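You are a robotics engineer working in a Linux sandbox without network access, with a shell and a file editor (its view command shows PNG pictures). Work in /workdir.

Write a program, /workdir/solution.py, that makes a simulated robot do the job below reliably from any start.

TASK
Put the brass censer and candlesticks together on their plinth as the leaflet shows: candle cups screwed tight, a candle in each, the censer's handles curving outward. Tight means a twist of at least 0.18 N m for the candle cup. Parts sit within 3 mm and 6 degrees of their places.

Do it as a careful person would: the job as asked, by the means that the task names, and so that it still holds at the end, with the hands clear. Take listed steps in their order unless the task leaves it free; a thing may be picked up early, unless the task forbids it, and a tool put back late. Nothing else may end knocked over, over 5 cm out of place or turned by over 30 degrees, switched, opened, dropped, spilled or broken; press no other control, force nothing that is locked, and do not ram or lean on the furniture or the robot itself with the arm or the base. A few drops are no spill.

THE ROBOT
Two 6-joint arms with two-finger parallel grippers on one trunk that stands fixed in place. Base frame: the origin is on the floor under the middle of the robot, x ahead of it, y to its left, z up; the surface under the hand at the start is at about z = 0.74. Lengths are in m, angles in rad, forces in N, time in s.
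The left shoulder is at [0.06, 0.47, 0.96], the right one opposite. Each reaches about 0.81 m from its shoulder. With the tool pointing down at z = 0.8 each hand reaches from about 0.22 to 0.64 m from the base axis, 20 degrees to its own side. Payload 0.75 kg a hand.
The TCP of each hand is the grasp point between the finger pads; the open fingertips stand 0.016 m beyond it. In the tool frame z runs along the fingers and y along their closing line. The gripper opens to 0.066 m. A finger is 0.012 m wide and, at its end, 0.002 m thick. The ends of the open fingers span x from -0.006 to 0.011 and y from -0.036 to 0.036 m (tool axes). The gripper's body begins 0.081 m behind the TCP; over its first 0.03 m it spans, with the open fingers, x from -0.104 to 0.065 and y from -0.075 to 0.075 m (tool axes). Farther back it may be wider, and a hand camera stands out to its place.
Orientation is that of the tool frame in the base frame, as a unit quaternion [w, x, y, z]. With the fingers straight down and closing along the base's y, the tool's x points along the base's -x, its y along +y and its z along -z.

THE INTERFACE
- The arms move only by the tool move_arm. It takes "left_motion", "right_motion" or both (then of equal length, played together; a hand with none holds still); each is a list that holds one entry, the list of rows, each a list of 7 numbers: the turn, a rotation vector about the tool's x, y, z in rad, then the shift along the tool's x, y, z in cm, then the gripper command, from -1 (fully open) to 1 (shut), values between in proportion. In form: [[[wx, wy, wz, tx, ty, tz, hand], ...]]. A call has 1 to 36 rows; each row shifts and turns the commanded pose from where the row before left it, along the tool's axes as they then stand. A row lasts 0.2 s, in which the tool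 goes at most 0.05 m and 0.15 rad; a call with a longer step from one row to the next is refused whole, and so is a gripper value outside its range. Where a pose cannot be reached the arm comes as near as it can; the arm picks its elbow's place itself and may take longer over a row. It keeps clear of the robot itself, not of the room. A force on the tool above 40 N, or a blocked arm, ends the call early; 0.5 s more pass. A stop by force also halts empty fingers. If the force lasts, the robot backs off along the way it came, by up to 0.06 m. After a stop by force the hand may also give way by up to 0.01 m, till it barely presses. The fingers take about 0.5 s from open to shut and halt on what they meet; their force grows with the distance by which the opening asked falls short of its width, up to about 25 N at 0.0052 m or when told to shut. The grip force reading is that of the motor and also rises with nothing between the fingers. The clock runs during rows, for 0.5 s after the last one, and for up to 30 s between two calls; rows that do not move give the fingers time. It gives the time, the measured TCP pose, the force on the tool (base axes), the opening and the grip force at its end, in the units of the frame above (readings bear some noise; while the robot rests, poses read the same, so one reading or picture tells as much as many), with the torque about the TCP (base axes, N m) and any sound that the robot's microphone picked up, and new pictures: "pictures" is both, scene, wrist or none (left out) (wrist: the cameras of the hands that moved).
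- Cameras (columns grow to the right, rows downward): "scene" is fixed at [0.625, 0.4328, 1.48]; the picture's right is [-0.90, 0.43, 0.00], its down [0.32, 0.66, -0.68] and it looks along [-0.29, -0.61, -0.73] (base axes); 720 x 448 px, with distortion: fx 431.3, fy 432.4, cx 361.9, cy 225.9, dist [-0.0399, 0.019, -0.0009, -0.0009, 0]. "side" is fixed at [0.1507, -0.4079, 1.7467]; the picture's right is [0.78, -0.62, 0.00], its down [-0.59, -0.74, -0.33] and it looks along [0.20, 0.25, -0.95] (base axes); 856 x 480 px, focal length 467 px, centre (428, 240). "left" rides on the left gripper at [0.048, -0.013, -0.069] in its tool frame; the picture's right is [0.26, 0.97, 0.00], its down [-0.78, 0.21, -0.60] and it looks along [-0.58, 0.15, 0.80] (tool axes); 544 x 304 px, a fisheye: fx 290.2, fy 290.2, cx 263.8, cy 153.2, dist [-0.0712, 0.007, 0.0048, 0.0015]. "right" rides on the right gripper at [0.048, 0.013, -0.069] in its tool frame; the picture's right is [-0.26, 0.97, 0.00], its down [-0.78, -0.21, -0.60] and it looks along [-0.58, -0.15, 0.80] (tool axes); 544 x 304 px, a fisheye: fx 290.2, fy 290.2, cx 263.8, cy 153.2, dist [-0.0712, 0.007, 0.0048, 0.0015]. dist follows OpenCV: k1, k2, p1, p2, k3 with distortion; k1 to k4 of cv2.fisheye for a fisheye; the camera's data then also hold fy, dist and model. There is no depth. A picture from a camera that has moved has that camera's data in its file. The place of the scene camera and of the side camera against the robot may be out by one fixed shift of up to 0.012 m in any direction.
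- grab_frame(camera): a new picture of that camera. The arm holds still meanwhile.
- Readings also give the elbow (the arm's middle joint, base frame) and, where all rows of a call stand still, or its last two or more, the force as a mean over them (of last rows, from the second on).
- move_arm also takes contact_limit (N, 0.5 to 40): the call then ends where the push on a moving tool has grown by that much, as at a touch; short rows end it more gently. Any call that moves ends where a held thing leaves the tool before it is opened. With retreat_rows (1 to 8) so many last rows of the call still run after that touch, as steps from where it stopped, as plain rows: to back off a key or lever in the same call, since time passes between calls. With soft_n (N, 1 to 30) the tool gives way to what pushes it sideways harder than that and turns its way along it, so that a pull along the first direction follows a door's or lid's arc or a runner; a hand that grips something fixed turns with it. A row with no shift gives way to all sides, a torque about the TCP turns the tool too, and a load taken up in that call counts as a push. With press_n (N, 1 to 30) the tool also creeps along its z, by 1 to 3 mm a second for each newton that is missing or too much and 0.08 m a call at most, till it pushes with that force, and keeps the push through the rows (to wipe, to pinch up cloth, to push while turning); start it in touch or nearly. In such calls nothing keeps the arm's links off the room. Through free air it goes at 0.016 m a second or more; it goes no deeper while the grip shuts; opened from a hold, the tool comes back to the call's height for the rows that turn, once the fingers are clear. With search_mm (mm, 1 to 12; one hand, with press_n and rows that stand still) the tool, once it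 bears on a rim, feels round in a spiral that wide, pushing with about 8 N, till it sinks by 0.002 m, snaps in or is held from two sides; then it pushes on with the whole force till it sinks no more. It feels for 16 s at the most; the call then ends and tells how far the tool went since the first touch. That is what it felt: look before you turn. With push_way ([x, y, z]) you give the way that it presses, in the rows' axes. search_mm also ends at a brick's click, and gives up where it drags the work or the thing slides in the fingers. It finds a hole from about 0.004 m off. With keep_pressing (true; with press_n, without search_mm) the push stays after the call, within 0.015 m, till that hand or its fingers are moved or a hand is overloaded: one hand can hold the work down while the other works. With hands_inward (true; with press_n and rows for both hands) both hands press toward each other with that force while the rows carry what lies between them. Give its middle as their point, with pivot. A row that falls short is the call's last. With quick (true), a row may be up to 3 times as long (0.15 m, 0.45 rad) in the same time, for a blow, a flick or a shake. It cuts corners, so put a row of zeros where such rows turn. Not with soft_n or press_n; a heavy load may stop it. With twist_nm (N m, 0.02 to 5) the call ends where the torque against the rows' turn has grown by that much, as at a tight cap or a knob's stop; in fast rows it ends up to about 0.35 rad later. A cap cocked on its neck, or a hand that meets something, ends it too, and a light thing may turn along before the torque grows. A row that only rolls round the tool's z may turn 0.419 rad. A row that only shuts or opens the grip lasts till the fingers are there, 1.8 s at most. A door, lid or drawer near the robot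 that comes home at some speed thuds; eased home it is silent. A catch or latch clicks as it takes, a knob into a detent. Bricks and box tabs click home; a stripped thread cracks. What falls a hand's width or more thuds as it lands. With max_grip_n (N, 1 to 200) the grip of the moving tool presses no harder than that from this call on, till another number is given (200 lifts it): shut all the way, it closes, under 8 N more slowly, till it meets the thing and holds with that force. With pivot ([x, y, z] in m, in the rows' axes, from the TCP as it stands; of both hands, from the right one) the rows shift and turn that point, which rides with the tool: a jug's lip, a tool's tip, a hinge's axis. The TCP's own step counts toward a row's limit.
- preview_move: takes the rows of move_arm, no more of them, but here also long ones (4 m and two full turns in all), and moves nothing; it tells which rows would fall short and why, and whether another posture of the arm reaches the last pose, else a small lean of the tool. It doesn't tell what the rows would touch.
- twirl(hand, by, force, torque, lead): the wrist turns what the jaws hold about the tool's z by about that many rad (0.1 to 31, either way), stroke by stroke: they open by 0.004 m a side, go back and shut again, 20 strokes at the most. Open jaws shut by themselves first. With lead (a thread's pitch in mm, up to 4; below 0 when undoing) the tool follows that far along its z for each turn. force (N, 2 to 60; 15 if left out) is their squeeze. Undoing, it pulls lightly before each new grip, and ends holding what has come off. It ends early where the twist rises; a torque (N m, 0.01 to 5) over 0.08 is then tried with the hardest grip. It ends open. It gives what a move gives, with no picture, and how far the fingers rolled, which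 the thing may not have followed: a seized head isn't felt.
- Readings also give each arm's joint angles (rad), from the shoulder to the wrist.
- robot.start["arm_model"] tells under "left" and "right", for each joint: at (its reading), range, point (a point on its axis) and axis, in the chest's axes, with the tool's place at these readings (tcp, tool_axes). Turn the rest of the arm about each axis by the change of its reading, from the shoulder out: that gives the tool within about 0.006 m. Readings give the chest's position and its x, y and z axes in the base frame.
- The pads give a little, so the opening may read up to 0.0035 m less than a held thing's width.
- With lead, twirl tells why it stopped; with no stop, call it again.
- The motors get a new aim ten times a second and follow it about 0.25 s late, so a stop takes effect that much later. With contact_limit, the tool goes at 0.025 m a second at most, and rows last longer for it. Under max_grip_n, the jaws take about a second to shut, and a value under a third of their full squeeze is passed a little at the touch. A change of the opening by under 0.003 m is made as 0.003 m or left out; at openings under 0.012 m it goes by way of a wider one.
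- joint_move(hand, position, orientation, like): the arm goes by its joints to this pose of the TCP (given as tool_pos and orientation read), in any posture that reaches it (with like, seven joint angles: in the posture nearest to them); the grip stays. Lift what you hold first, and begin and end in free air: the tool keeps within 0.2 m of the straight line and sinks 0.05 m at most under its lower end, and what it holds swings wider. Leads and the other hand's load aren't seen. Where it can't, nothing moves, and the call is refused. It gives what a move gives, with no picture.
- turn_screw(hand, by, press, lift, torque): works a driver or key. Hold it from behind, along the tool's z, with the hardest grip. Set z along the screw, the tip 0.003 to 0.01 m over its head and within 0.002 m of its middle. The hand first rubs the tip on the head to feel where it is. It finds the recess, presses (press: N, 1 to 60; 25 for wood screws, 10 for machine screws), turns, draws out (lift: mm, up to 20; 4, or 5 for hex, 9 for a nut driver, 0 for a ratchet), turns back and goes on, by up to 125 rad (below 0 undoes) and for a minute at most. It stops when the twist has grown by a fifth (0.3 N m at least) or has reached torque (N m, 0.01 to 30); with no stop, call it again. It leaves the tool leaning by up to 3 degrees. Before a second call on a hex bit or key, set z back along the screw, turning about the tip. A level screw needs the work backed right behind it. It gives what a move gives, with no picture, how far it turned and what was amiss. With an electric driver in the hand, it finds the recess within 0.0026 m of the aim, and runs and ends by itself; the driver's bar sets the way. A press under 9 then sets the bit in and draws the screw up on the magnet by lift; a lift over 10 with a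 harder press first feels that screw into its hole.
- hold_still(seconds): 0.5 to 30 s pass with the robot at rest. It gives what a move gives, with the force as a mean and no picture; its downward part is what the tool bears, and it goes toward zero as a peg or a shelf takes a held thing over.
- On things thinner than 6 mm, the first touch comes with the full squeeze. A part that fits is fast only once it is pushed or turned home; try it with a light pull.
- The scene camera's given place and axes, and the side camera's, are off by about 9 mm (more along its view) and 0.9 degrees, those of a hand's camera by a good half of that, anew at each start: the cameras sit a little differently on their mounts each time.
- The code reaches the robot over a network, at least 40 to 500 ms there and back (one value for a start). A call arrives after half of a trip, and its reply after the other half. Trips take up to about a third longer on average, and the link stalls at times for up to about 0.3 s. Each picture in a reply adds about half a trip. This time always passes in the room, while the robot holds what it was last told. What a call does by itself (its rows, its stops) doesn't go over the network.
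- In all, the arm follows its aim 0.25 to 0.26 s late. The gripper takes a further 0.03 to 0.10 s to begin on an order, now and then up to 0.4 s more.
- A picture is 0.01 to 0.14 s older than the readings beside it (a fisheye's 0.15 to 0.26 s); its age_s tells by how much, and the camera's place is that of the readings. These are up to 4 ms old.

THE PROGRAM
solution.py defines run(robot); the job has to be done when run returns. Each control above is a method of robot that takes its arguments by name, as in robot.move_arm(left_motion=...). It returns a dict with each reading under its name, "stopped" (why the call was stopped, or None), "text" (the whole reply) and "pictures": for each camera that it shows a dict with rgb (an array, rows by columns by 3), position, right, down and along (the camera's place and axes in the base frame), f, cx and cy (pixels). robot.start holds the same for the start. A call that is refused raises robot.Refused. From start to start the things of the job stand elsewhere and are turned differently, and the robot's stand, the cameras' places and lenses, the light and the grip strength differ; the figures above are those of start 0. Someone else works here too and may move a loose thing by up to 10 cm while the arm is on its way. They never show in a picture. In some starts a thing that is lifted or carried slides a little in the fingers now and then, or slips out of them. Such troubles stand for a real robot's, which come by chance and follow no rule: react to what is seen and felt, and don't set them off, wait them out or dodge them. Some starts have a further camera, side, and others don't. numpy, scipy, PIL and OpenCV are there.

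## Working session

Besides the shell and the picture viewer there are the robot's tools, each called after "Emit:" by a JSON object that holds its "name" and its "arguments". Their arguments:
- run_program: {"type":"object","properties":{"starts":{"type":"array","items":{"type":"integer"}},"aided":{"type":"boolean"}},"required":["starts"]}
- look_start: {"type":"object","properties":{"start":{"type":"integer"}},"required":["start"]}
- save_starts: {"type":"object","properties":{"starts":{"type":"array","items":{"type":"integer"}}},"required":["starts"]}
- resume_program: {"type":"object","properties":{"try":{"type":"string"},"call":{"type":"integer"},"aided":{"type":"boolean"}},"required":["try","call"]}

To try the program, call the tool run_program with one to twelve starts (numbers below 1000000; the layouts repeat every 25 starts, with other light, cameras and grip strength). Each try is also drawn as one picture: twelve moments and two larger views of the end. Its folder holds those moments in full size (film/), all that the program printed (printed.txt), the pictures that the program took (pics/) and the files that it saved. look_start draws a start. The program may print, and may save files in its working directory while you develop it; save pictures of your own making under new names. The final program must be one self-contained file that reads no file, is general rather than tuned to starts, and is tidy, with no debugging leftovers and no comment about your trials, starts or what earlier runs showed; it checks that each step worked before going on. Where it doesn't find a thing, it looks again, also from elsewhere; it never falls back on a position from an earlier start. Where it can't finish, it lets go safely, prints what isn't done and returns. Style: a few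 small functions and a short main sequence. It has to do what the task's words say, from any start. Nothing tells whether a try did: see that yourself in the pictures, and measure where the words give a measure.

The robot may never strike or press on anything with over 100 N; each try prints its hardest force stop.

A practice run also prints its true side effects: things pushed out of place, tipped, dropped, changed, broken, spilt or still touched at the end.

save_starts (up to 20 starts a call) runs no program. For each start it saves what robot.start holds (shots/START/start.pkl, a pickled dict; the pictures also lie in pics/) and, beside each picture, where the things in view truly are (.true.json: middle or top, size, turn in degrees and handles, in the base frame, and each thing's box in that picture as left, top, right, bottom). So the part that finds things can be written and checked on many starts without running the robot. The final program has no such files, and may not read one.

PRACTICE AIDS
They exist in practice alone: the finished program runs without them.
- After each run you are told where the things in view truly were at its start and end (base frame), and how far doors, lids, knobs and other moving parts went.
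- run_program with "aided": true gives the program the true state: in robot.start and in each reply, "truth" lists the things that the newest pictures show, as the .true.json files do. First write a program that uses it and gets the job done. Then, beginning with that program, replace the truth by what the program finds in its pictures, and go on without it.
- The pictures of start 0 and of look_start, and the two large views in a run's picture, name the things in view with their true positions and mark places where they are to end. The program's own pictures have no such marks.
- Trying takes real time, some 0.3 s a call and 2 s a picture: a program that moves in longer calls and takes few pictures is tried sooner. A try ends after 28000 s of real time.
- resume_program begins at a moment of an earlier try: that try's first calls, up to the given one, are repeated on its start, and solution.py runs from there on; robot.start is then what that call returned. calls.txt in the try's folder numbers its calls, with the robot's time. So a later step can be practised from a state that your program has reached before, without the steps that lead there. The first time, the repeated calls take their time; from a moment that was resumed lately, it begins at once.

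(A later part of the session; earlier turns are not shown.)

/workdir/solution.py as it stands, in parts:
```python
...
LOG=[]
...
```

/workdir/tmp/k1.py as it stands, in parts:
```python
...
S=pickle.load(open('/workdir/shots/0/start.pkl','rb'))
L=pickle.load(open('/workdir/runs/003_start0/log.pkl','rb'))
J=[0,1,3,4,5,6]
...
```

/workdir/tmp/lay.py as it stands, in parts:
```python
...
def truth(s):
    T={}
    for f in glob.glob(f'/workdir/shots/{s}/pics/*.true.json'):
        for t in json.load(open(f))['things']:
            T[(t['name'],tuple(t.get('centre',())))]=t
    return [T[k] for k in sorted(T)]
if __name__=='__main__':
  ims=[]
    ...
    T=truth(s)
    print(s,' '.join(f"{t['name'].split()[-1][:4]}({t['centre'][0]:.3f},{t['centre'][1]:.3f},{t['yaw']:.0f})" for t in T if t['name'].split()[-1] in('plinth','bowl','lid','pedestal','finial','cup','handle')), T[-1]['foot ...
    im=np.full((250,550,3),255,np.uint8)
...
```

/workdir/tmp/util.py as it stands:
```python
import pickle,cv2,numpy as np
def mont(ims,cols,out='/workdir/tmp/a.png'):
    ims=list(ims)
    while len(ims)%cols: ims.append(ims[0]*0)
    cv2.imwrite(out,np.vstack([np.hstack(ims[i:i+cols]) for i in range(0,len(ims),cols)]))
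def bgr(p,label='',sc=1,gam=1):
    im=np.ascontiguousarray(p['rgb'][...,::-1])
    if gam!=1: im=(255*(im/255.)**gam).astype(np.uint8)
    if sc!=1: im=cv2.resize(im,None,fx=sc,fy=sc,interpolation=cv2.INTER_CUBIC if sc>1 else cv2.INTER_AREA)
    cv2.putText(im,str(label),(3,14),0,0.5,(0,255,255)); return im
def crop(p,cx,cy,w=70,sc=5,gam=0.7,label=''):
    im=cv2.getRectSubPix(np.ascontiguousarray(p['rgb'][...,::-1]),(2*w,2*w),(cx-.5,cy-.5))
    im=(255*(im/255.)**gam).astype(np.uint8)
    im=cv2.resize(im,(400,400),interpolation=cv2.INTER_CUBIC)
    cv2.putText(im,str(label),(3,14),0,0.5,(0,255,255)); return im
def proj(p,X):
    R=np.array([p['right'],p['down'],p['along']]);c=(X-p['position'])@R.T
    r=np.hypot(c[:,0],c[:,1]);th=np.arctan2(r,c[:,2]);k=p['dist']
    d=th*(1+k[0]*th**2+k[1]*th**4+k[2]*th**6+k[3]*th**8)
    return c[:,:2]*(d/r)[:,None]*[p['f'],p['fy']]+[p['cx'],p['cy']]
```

View /workdir/tmp/a.png

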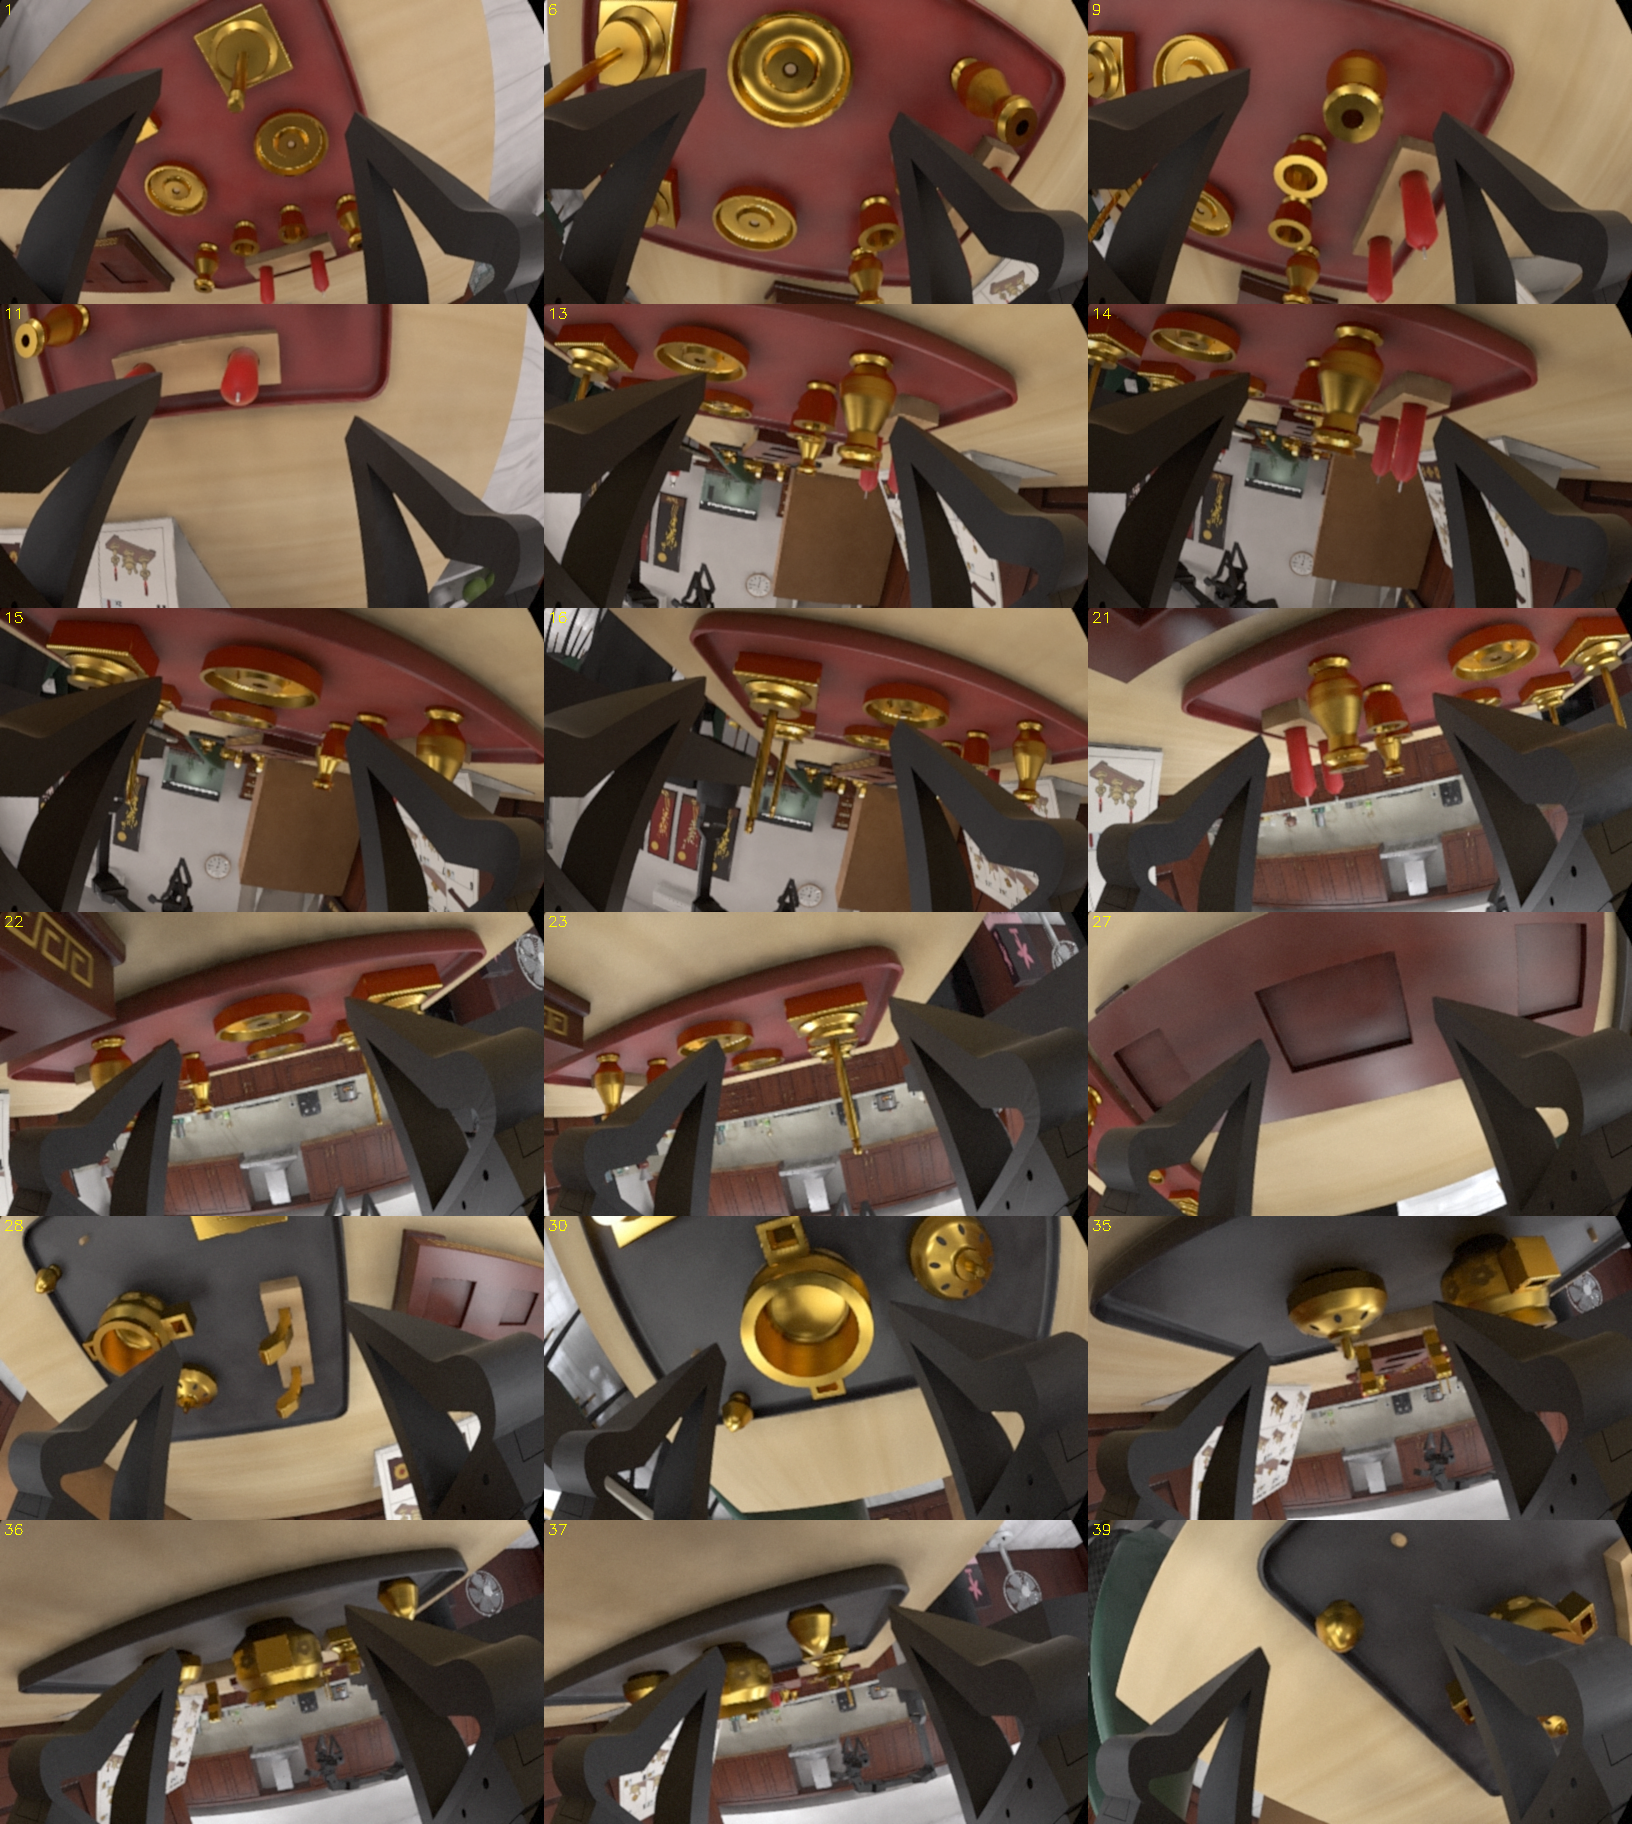

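```bash
cd /workdir && cat >> tmp/util.py <<'E'
def ortho(p,c,half=0.04,n=400,gam=.7,label='',hz=None):
    c=np.array(c,float);d=c-p['position'];d[2]=0;d/=np.linalg.norm(d);e=np.array([d[1],-d[0],0])
    a,b=np.meshgrid(np.linspace(-half,half,n),np.linspace(2*half-.01,-.01,n))
    X=c+a.reshape(-1,1)*e+b.reshape(-1,1)*[0,0,1]
    u=proj(p,X).astype(np.float32).reshape(n,n,2)
    im=cv2.remap(np.ascontiguousarray(p['rgb'][...,::-1]),u[...,0],u[...,1],cv2.INTER_CUBIC)
    im=(255*(im/255.)**gam).astype(np.uint8);s=n/(2*half*100)
    for i in np.arange(0,2*half*100+1):
        for j in np.arange(0,2*half*100+1): cv2.circle(im,(int(i*s),int(j*s)),1,(255,255,0),-1)
    cv2.putText(im,str(label),(3,14),0,0.5,(0,255,255)); return im
E
python3 - <<'E'
import sys; sys.path.insert(0,'/workdir/tmp')
from util import *
S,L=pickle.load(open('/workdir/runs/005_start25/log.pkl','rb'))
P=lambda i:L[i]['pictures'][L[i]['hand']]
z=.744
mont([ortho(P(i),c,h,label=i) for i,c,h in [(14,(.497,.201,z),.04),(21,(.491,.042,z),.04),(13,(.48,.147,z),.03),(21,(.478,.097,z),.03),(15,(.404,.18,z),.04),(16,(.321,.184,z),.06),(23,(.317,.074,z),.06),(21,(.541,.09,z),.04),(35,(.474,-.543,z),.04),(36,(.39,-.549,z),.04),(35,(.39,-.549,z),.05),(37,(.319,-.612,z),.03)]],4)
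E
```

```text
(no output)
```

View /workdir/tmp/a.png

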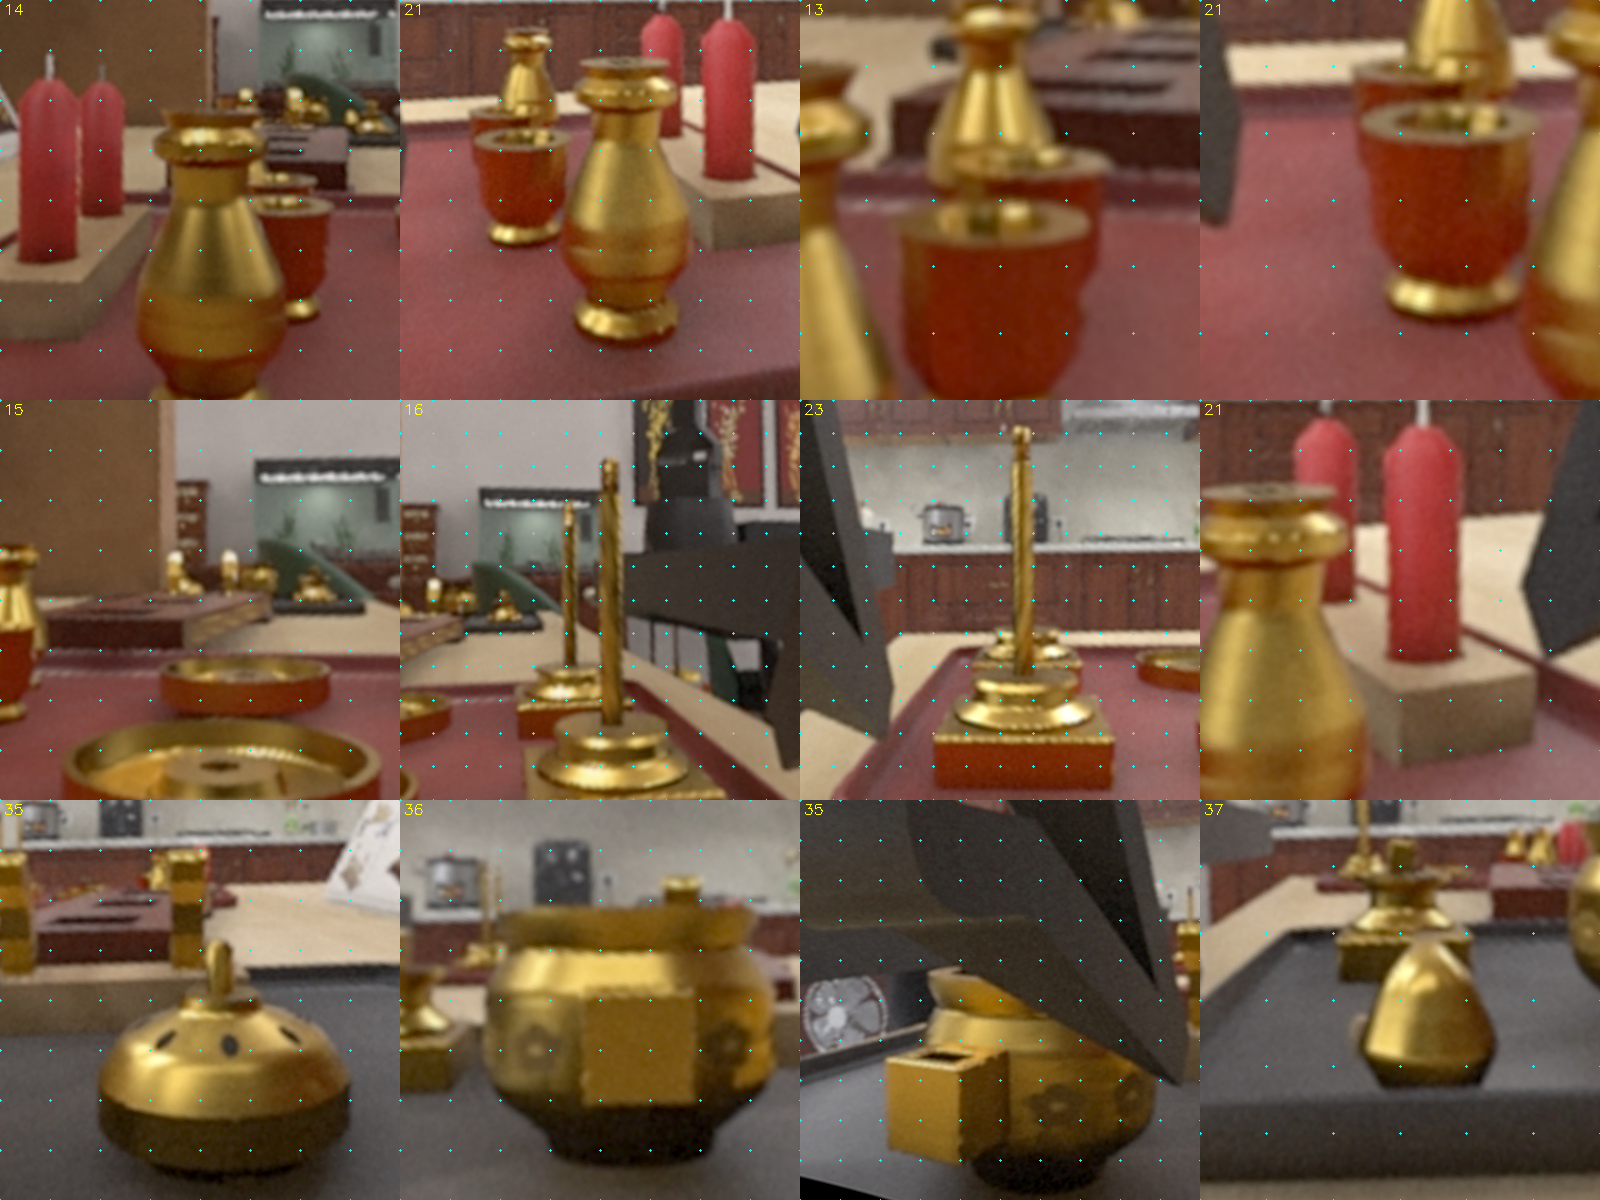

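```bash
cd /workdir && mkdir -p src
cat > src/a_geom.py <<'E'
"""Puts the brass altar set together on its plinth, in the leaflet's order.

The hand cameras do the measuring: the edges of known shapes are fitted to each picture, and one
filter keeps the parts' places together with the errors of the arms' readings.
"""
import cv2
import numpy as np
from scipy.spatial.transform import Rotation

MM = 0.001
DEG = np.pi / 180
UP = np.array([0.0, 0.0, 1.0])


# ---------------------------------------------------------------- poses

def frame(place=(0, 0, 0), turn=(0, 0, 0)):
    """A pose from a place and a rotation vector or matrix."""
    pose = np.eye(4)
    pose[:3, :3] = turn if np.ndim(turn) == 2 else cv2.Rodrigues(np.array(turn, float))[0]
    pose[:3, 3] = place
    return pose


def inverse(pose):
    return frame(-pose[:3, :3].T @ pose[:3, 3], pose[:3, :3].T)


def apply(pose, points):
    return np.asarray(points) @ pose[:3, :3].T + pose[:3, 3]


def rotvec(matrix):
    return Rotation.from_matrix(matrix).as_rotvec()


def nudged(pose, step):
    """The pose shifted and turned about its own origin, both in the outer axes."""
    return frame(pose[:3, 3] + step[:3], frame(turn=step[3:])[:3, :3] @ pose[:3, :3])


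def raised(pose, height):
    return frame(UP * height) @ pose


def gap(goal, pose):
    """The step that nudges pose into goal."""
    return np.r_[goal[:3, 3] - pose[:3, 3], rotvec(goal[:3, :3] @ pose[:3, :3].T)]


def heading(pose):
    return np.arctan2(pose[1, 0], pose[0, 0])


def lean(pose):
    return np.arccos(np.clip(pose[2, 2], -1, 1))


def wrap(angle, period=2 * np.pi):
    return (angle + period / 2) % period - period / 2


def length(vectors):
    return np.linalg.norm(vectors, axis=-1)


def unit(vectors):
    return vectors / np.maximum(length(vectors), 1e-12)[..., None]


E
cat > src/b_shape.py <<'E'
# ---------------------------------------------------------------- shapes

class Solid:
    """A counter-clockwise outline (mm), spun about z or, given a depth range, drawn out along y."""
    CELL = 0.25 * MM

    def __init__(self, outline, depth=None, hollow=False):
        self.corners = np.array(outline, float) * MM
        self.depth = None if depth is None else np.array(depth, float) * MM
        self.hollow = hollow
        self.sides = np.roll(self.corners, -1, 0) - self.corners
        self.normals = unit(self.sides)[:, ::-1] * [1, -1]
        self.origin = self.corners.min(0) - 2 * MM
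        self.raster = None

    def holds(self, points, margin):
        """Which points lie inside by more than the margin."""
        if self.raster is None:
            cells = (self.corners - self.origin) / self.CELL
            image = np.zeros(np.int32(cells.max(0) + 9)[::-1], np.uint8)
            cv2.fillPoly(image, [np.int32(np.round(cells * 16))], 1, shift=4)
            if self.depth is None and self.corners[:, 0].min() == 0:
                image[:, :9] = image[:, 9:10]
            inner, outer = (cv2.distanceTransform(m, cv2.DIST_L2, 3) for m in (image, 1 - image))
            self.raster = np.where(image, inner - 1, -outer) * self.CELL
        x, y, z = np.moveaxis(points, -1, 0)
        across = np.hypot(x, y) if self.depth is None else x
        rows, cols = (np.clip((v - o) / self.CELL + 0.5, 0, n - 1).astype(int)
                      for v, o, n in zip((z, across), self.origin[::-1], self.raster.shape))
        inside = self.raster[rows, cols] > margin
        if self.depth is not None:
            inside &= (y > self.depth[0] + margin) & (y < self.depth[1] - margin)
        return inside

    def edges(self, pitch):
        """Rows of (point, tangent, the two faces' normals) along all edges."""
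        def spread(size):
            count = max(1, int(size / pitch + 0.3))
            return (np.arange(count)[:, None] + 0.5) / count

        def lift(pair, y=0.0):
            return np.array([pair[0], y, pair[1]])

        rows, along_y = [], np.array([0.0, 1.0, 0.0])
        for i, corner in enumerate(self.corners):
            before, after = self.normals[i - 1], self.normals[i]
            if self.depth is not None:
                near, far = self.depth
                rows.append((lift(corner, near) + spread(far - near) * along_y * (far - near),
                             along_y, lift(before), lift(after)))
                for y, sign in ((near, -1), (far, 1)):
                    rows.append((lift(corner, y) + spread(length(self.sides[i])) * lift(self.sides[i]),
                                 unit(lift(self.sides[i])), sign * along_y, lift(after)))
            elif corner[0] > 0:
                angle = 2 * np.pi * spread(max(2 * np.pi * corner[0], 12 * pitch))
                out = np.hstack([np.cos(angle), np.sin(angle), 0 * angle])
                rows.append((out * corner[0] + UP * corner[1], np.cross(UP, out),
                             out * before[0] + UP * before[1], out * after[0] + UP * after[1]))
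        edges = np.concatenate([np.stack(np.broadcast_arrays(*row), 1) for row in rows])
        edges[:, 2:] *= -1 if self.hollow else 1
        return edges

    def bands(self, pitch):
        """Rows of (radius, height, the normal's radial and upward part) over a spun solid's outside."""
        rows = [np.zeros((0, 4))]
        for corner, side, normal in zip(self.corners, self.sides, self.normals):
            if self.depth is None and normal[0] > 0.05:
                count = max(1, int(length(side) / pitch + 0.3))
                places = corner + (np.arange(count)[:, None] + 0.5) / count * side
                rows.append(np.c_[places, np.tile(normal, (count, 1))])
        return np.concatenate(rows)


def block(x, y, z, hollow=False):
    """A box from its ranges (mm); a single number stands for a range about zero."""
    x, y = ((-v, v) if np.isscalar(v) else v for v in (x, y))
    return Solid([(x[0], z[0]), (x[1], z[0]), (x[1], z[1]), (x[0], z[1])], y, hollow)


class Shape:
    """A union of solids with pockets, which can tell what edges it shows to an eye."""

    def __init__(self, *solids, pitch=1.5):
        self.solids = solids
        self.all_edges = np.concatenate([s.edges(pitch * MM) for s in solids])
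        self.bands = np.concatenate([s.bands(pitch * MM) for s in solids])
        self.low, self.high = self.all_edges[:, 0].min(0), self.all_edges[:, 0].max(0)
        self.real = None

    def holds(self, points, margin=0.25 * MM):
        inside = np.zeros(points.shape[:-1], bool)
        for solid in self.solids:
            inside = inside & ~solid.holds(points, -margin) if solid.hollow else inside | solid.holds(points, margin)
        return inside

    def edges(self):
        """The solids' edges without those that lie flat on, or inside, the whole."""
        if self.real is None:
            point, _, first, second = np.moveaxis(self.all_edges, 1, 0)
            ring = np.linspace(0, 2 * np.pi, 24, endpoint=False)[:, None, None] + 0.13
            around = np.cos(ring) * first + np.sin(ring) * np.cross(self.all_edges[:, 1], first)
            filled = self.holds(point + 1.2 * MM * around, 0).mean(0)
            sharp = (first * second).sum(1) < 0.5
            self.real = (filled > 0) & (filled < 0.9) & ~(sharp & (abs(filled - 0.5) < 0.09))
        return self.all_edges[self.real]

    def outline(self, eye):
        """Points, tangents, outward directions, and which of them are contours and which are creases."""
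        point, tangent, first, second = np.moveaxis(self.edges(), 1, 0)
        facing = [(n * (eye - point)).sum(1) > 0 for n in (first, second)]
        contour = facing[0] != facing[1]
        crease = facing[0] & facing[1] & ((first * second).sum(1) < 0.7)
        parts = [(point, tangent, first + second, contour, crease)]
        radius, height, outward, upward = self.bands.T
        cosine = (radius - upward * (eye[2] - height) / outward) / max(np.hypot(*eye[:2]), 1e-6)
        for sign in (-1, 1):
            angle = np.arctan2(eye[1], eye[0]) + sign * np.arccos(np.clip(cosine, -1, 1))
            out = np.c_[np.cos(angle), np.sin(angle), 0 * angle]
            parts.append((out * radius[:, None] + np.outer(height, UP), np.outer(outward, UP) - out * upward[:, None],
                          out * outward[:, None] + np.outer(upward, UP), abs(cosine) < 1, np.zeros(len(out), bool)))
        return [np.concatenate(column) for column in zip(*parts)]

    def hides(self, eye, points, margin=0.25 * MM):
        """Which points this shape hides from the eye; all in the shape's own frame."""
        rays = eye - points
        with np.errstate(divide='ignore', invalid='ignore'):
            ends = (np.array([self.low, self.high])[:, None] - points) / rays
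        enter, leave = np.maximum(ends.min(0).max(1), 0), np.minimum(ends.max(0).min(1), 1)
        hit = enter < leave
        if hit.any():
            steps = enter[hit, None] + (leave - enter)[hit, None] * np.linspace(0.1, 1, 40) ** 1.6
            hit[hit] = self.holds(points[hit, None] + steps[..., None] * rays[hit, None], margin).any(1)
        return hit


E
cat > tmp/specs.py <<'E'
# name -> (params, builder)
import numpy as np
def prof(p,first=True,last=True):
    v=list(zip(p[0::2],p[1::2]))
    return v
def flat(l): return [float(x) for q in l for x in q]
SPEC={}
def lathe(pts,bottom=0,top=None,**kw):
    return lambda p: Shape(Solid(([(0,p[1])] if bottom==0 else [])+prof(p)+([(0,p[-1])] if top is None else [])),**kw)
def reg(n,p,f): SPEC[n]=[np.array(p,float),f]
p=[(10,0),(10.3,2.5),(8,5),(12.5,12),(14,19),(13.3,24),(7,41),(7,47),(10.4,50),(8,54),(9,56),(3.5,56)]
reg('stem',flat(p),lambda p:Shape(Solid(prof(p)+[(p[-2],p[1])])))
p=[(9.5,0),(9.5,2),(8,4),(11,9),(12,24),(13,29),(8.7,29),(8.7,14)]
reg('cup',flat(p),lathe(p))
p=[(10,0),(29,3),(29,12),(26.5,12),(26,5),(12,5),(11.5,9),(3.5,9)]
reg('pan',flat(p),lambda p:Shape(Solid(prof(p)+[(p[-2],p[1])]),pitch=2.5))
p=[(22,13),(21,16),(15,21),(15.5,27),(3,27),(3,104)]
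reg('foot',[25,13]+flat(p),lambda p:Shape(block(p[0],p[0],(0,p[1])),Solid([(0,p[1]),(p[2],p[1])]+prof(p[4:])+[(0,p[-1])]),pitch=2))
p=[(18,0),(18,6),(26.5,6),(26.5,14),(20,25),(8,30),(8,33),(2.5,33),(2.5,42)]
reg('lid',flat(p),lathe(p,pitch=2))
p=[(17,0),(17,5),(27,13),(30,22),(29,32),(24,41),(26,50),(19.5,50),(19.5,15)]
reg('bowl',[47,9.5,15,35,33,43,5.5]+flat(p),lambda p:Shape(Solid([(0,0)]+prof(p[7:])+[(0,p[-1])]),*[block(sorted((25*s,p[0]*s)),p[1],p[2:4]) for s in(-1,1)],*[block(sorted((p[4]*s,p[5]*s)),p[6],(p[2]+3,p[3]),True) for s in(-1,1)],pitch=2))
p=[(7,0),(7,2),(5,4),(8,7),(10.5,13),(8,23),(2,32)]
reg('finial',flat(p),lathe(p))
p=[(21,13),(20,16),(13,22),(13,28),(18,34)]
reg('pedestal',[29,22,13,7,4.5,46]+flat(p),lambda p:Shape(block(p[0],p[1],(0,p[2])),Solid([(0,p[2]),(p[6],p[2])]+prof(p[8:])+[(0,p[-1])]),block(p[3],p[4],(p[-1],p[5])),pitch=2))
p=[(7.7,0),(7.7,46),(3.5,53)]
reg('candle',flat(p),lathe(p,pitch=2))
reg('plinth',[157,52,6,31,24,112,26,20,56,125,16],lambda p:Shape(block(p[0],p[1],(p[2],26)),*[block(sorted((p[9]*s,p[0]*s)),p[8],(0,p[10])) for s in(-1,1)],block(p[3],p[4],(p[7],26),True),*[block((s*p[5]-p[6],s*p[5]+p[6]),p[6],(p[7],26),True) for s in(-1,1)],pitch=4))
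p=[(-3.5,0),(3.5,0),(3.5,22),(5.5,33),(10,43),(19,54),(13,59),(3,47),(-2,35),(-3.5,22)]
reg('handle',[5]+flat(p),lambda p:Shape(Solid(prof(p[1:]),(-p[0],p[0]))))
reg('rack',[12,45,16],lambda p:Shape(block(p[0],p[1],(0,p[2])),pitch=3))
reg('crack',[45,13,14],lambda p:Shape(block(p[0],p[1],(0,p[2])),pitch=3))
E
cat > src/d_view.py <<'E'
# ---------------------------------------------------------------- pictures

class View:
    """A picture with its lens and its colour gradients."""

    def __init__(self, picture):
        self.lens = picture
        self.read = frame(picture['position'], Rotation.from_matrix(
            np.array([picture['right'], picture['down'], picture['along']]).T).as_matrix())
        self.colour = cv2.GaussianBlur(picture['rgb'].astype(np.float32), (0, 0), 0.7)
        self.slopes = [cv2.Scharr(self.colour, -1, *order, scale=1 / 32) for order in ((1, 0), (0, 1))]
        self.size = np.array(self.colour.shape[1::-1])
        self.blocked = np.zeros(self.colour.shape[:2], np.uint8)

    def project(self, points):
        """Pixels of points given in the camera's frame."""
        lens = self.lens
        off_axis = np.maximum(length(points[..., :2]), 1e-9)
        angle = np.arctan2(off_axis, points[..., 2])
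        bent = angle * np.polyval([*lens['dist'][::-1], 1], np.minimum(angle, 1.3) ** 2)
        return points[..., :2] * (bent / off_axis)[..., None] * [lens['f'], lens['fy']] + [lens['cx'], lens['cy']]

    def sample(self, image, pixels):
        pixels = pixels.astype(np.float32)
        return cv2.remap(image, pixels, None, cv2.INTER_LINEAR, borderMode=cv2.BORDER_REPLICATE)

    def shows(self, pixels):
        within = ((pixels > 3) & (pixels < self.size - 4)).all(-1)
        cols, rows = np.moveaxis(np.clip(pixels, 0, self.size - 1).astype(int), -1, 0)
        return within & (self.blocked[rows, cols] == 0)

    def contrast(self, pixels, normals):
        """How strongly the colour changes along the normals."""
        across, down = (self.sample(slope, pixels) for slope in self.slopes)
        return length(across * normals[..., :1] + down * normals[..., 1:])

    def steps(self, pixels, normals, reach):
        """Edges on the normal through each pixel: offsets, and strengths from 0 to 1."""
        offsets = np.arange(-reach - 1, reach + 1.01, 0.5)
        line = pixels[:, None] + offsets[:, None] * normals[:, None]
        aside = normals[:, None, ::-1] * [1, -1]
        profile = sum(self.contrast(line + shift * aside, normals[:, None]) for shift in (-1.2, 0, 1.2)) / 3
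        before, middle, after = profile[:, :-2], profile[:, 1:-1], profile[:, 2:]
        peak = (middle > before) & (middle >= after)
        shift = 0.25 * (before - after) / np.minimum(before - 2 * middle + after, -1e-6)
        strength = np.maximum(middle - 2.5, 0)
        strength = peak * strength / (strength + 8)
        best = np.argsort(-strength, 1)[:, :6]
        return [np.take_along_axis(a, best, 1) for a in (offsets[1:-1] + np.clip(shift, -0.5, 0.5), strength)]


E
cat > tmp/ba.py <<'E'
import sys,pickle,json; sys.path.insert(0,'/workdir/tmp')
from util import *
for f in ('a_geom','b_shape','d_view'): exec(open(f'/workdir/src/{f}.py').read())
exec(open('/workdir/tmp/specs.py').read())
np.set_printoptions(suppress=True,linewidth=220,precision=2)
from lay import truth
def bodies(s):
    B=[];T=truth(s)
    for t in T:
        n=t['name'].split()[-1];p=frame([*t['centre'][:2],t['foot_top_z'][0]],[0,0,t['yaw']*DEG])
        if n=='handle': p=p@frame([-0.008,0,0.001])
        B.append([n,p])
        if n=='cup': B.append([n,p@frame([0.05,0,0])])
    for n,r in (('handle','rack'),('candle','crack')):
        a,b=[p for m,p in B if m==n];p=a.copy();p[:2,3]=(a+b)[:2,3]/2;p[2,3]=.744;B.append([r,p])
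    return B
def fingermask(v,hand):
    m=np.zeros((304,544),np.uint8)
    for poly in ([(0,205),(155,108),(192,120),(180,304),(0,304)],[(328,62),(480,100),(544,85),(544,304),(375,304),(328,105)]):
        poly=np.array(poly)
        if hand=='left': poly[:,0]=528-poly[:,0];poly[poly[:,0]==528,0]=544
        cv2.fillPoly(m,[poly],1)
    v.blocked=cv2.dilate(m,np.ones((9,9)))
def visible(v,cam,B,SH,i):
    n,T=B[i][:2];eye=apply(inverse(T),cam[:3,3]);P,Tn,out,con,cre=SH[n].outline(eye)
    X=apply(T,P);u=v.project(apply(inverse(cam),X));ok=(con|cre)&v.shows(u)
    for m,T2,*_ in B:
        if ok.any():
            I=inverse(T2);ok[ok]=~SH[m].hides(apply(I,cam[:3,3]),apply(I,X[ok]))
    return ok,P,Tn,con,eye
def overlay(v,cam,B,SH,sc=3,box=None,label=''):
    im=bgr(v.lens,'',sc,.7)
    for i in range(len(B)):
        ok,P,Tn,con,eye=visible(v,cam,B,SH,i)
        u=v.project(apply(inverse(cam)@B[i][1],P[ok]))
        for q,c in zip((u+.5)*sc-.5,con[ok]): cv2.circle(im,(int(round(q[0])),int(round(q[1]))),1 if sc>1.5 else 0,(0,255,0) if c else (255,128,0),-1)
    if box is not None:
        x,y,w=box;im=cv2.resize(cv2.getRectSubPix(im,(int(2*w*sc),int(2*w*sc)),(x*sc,y*sc)),(400,400),interpolation=cv2.INTER_AREA)
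    cv2.putText(im,str(label),(3,14),0,0.5,(0,255,255))
    return im
def load():
    V=[]
    for k,(f,s) in enumerate((('003_start0',0),('005_start25',25))):
        L=pickle.load(open(f'/workdir/runs/{f}/log.pkl','rb'));L=L[1] if k else L
        for i,r in enumerate(L):
            if r.get('pictures') and (k or i>=39) and not r['stopped']:
                v=View(r['pictures'][r['hand']]);fingermask(v,r['hand']);v.id=(k,i);v.r=r;v.hand=r['hand'];v.cam=v.read.copy();v.set=0;V.append(v)
    return V
def coarse(v,B,SH):
    U=[];N=[];X=[]
    for i in range(len(B)):
        ok,P,Tn,con,eye=visible(v,v.cam,B,SH,i);ok&=con
        c=apply(inverse(v.cam)@B[i][1],P[ok]);t=Tn[ok]@(inverse(v.cam)@B[i][1])[:3,:3].T
        u=v.project(c);n=unit(v.project(c+t*1e-4)-u)[:,::-1]*[1,-1];X.append(c);N.append(n)
    X=np.vstack(X)[::3];N=np.vstack(N)[::3]
    best=(-1,)
    g=np.stack(np.meshgrid(*[np.arange(-16,16.1,1)*MM]*2),-1).reshape(-1,2)
    for dz in np.arange(-15,15.1,2.5)*MM:
        d=np.c_[g,np.full(len(g),dz)]
        u=v.project(X-(d@v.cam[:3,:3])[:,None]);c=v.contrast(u,N[None]);sc=(c/(c+12)).mean(1)
        if sc.max()>best[0]: best=(sc.max(),d[sc.argmax()])
    v.cam=frame(best[1])@v.cam
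    return best
def linear(v,B,SH,i,reach,sig,SHd=None):
    n,T=B[i][:2];ok,P,Tn,con,eye=visible(v,v.cam,B,SH,i)
    if ok.sum()<8: return None
    M=inverse(v.cam)@T;c=apply(M,P[ok]);u=v.project(c);nn=unit(v.project(c+Tn[ok]@M[:3,:3].T*1e-4)-u)[:,::-1]*[1,-1]
    G=np.stack([((v.project(c+v.cam[k,:3]*1e-5)-u)*nn).sum(1)/1e-5 for k in range(3)],1)
    off,st=v.steps(u,nn,reach);w=st*np.exp(-off**2/2/sig**2);W=w.sum(1);r=(w*off).sum(1)/(W+1e-9);W=W/(W+0.15)*np.where(con[ok],1,0.5)
    X=apply(T,P[ok]);Js=None
    if SHd: Js=np.stack([((s.outline(eye)[0][ok]-P[ok])@T[:3,:3].T*G).sum(1)/1e-5 for s in SHd[n]],1)
    return r,W,G,X,Js
def build(d=False):
    SH={n:f(p) for n,(p,f) in SPEC.items()}
    for s in SH.values(): s.edges()
    if not d: return SH,None
    SHd={n:[f(p+1e-5*e) for e in np.eye(len(p))] for n,(p,f) in SPEC.items()}
    for n in SH:
        for k,s in enumerate(SHd[n]):
            if s.all_edges.shape!=SH[n].all_edges.shape or s.bands.shape!=SH[n].bands.shape: SHd[n][k]=SH[n]
            s.real=SH[n].real
    return SH,SHd
def campose(v,B,SH,sigs):
    for sig in sigs:
        H=np.diag([1/.01**2]*3+[1/.04**2]*3);g=H@gap(v.read,v.cam);tot=0;nn=0
        for i in range(len(B)):
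            o=linear(v,B,SH,i,max(3,round(2.5*sig)),sig)
            if o:
                r,W,G,X,_=o;Jc=-np.c_[G,np.cross(X-v.cam[:3,3],G)];H+=Jc.T*W@Jc;g+=Jc.T@(W*r);tot+=W.sum();nn+=len(W)
        v.cam=nudged(v.cam,np.linalg.solve(H,g)*1.3)
    return tot/max(nn,1),nn
if __name__=='__main__':
    import time
    V=load();B=bodies(0);SH,_=build();t=time.time()
    for v in V:
        b=coarse(v,B,SH);q=campose(v,B,SH,[4,4,4,3,3,3,2,2,2,1.5,1.5])
        print(v.id,round(b[0],2),np.round(q,2),gap(v.cam,v.read)*[1e3,1e3,1e3,57,57,57])
    print(time.time()-t)
    pickle.dump(({v.id:v.cam for v in V},B,{n:p for n,(p,f) in SPEC.items()}),open('/workdir/tmp/ba.pkl','wb'))
    mont([overlay(v,v.cam,B,SH,1.5,label=v.id) for v in V if v.id in[(0,43),(0,46),(0,53),(0,56),(1,6),(1,21),(1,30),(1,35)]],2)
E
python3 tmp/ba.py | awk 'NR%3==0'
```

```text
(0, 41) 0.5 [  0.66 533.  ] [-3.21  3.7   9.35 -1.01  0.28 -0.55]
(0, 44) 0.48 [  0.58 464.  ] [ 1.01  1.97 10.9   0.14  1.56  0.02]
(0, 47) 0.49 [   0.65 1796.  ] [-3.08  6.4   7.33 -1.07 -1.13 -0.61]
(0, 50) 0.4 [  0.54 686.  ] [-1.26  4.37  5.5   0.21  0.12 -0.08]
(0, 53) 0.44 [  0.6 884. ] [ 2.03  7.05  9.31 -1.    1.22 -0.34]
(0, 56) 0.47 [  0.57 848.  ] [ 3.91  2.94  8.16  0.37  1.97 -0.07]
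(0, 59) 0.56 [   0.62 1224.  ] [ 7.07  1.98  9.76  0.07  1.98 -0.27]
(0, 62) 0.58 [   0.62 1484.  ] [13.04 -0.67 10.55  0.46  2.78 -0.45]
(0, 66) 0.37 [   0.59 1553.  ] [ 0.8   5.24  3.76  2.79  1.63 -1.3 ]
(0, 69) 0.39 [   0.6 1338. ] [ 2.71  9.22  3.76  2.3   1.91 -1.46]
(0, 72) 0.24 [  0.28 822.  ] [-27.32   9.15  -9.8    0.64  -2.36   0.62]
(0, 75) 0.41 [   0.61 1335.  ] [16.27  3.44  5.03  2.17  4.6  -0.94]
(1, 2) 0.39 [   0.62 1621.  ] [ 8.02 -1.32  1.13  2.36  1.73 -2.05]
(1, 5) 0.4 [   0.62 1685.  ] [ 8.53  1.29  0.99  1.88  1.21 -1.82]
(1, 8) 0.35 [  0.56 843.  ] [11.79  7.76 -2.01  0.99  1.66 -2.19]
(1, 11) 0.49 [  0.6 385. ] [  5.97  18.58 -10.43  -3.02  -0.11  -2.28]
(1, 14) 0.36 [   0.48 1666.  ] [ 5.52 10.98  9.19 -1.5  -0.79  0.99]
(1, 17) 0.41 [   0.62 2848.  ] [ 7.87 -1.29 -2.04 -0.58  1.5  -2.69]
(1, 20) 0.51 [   0.65 1441.  ] [-5.58 -4.95  4.75 -1.32  0.49  0.45]
(1, 23) 0.5 [  0.66 938.  ] [-2.88 -8.68  0.61  0.11  0.57  1.33]
(1, 26) 0.47 [  0.62 264.  ] [-4.09 -3.16 10.88 -1.53  0.06 -0.23]
(1, 29) 0.37 [  0.51 599.  ] [-5.79  3.15  7.71 -0.23  0.57  0.26]
(1, 32) 0.44 [  0.59 348.  ] [-2.92  5.48 10.31 -1.03  2.03 -0.31]
(1, 35) 0.44 [   0.51 1316.  ] [-8.93  1.54 -2.96  0.31  1.94  1.8 ]
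(1, 38) 0.44 [  0.6 562. ] [-7.69  0.2   7.51 -0.34  0.46  0.75]
(1, 41) 0.5 [  0.6 721. ] [-2.08 -4.89  8.22 -0.66  0.78  0.2 ]
53.03390312194824
```

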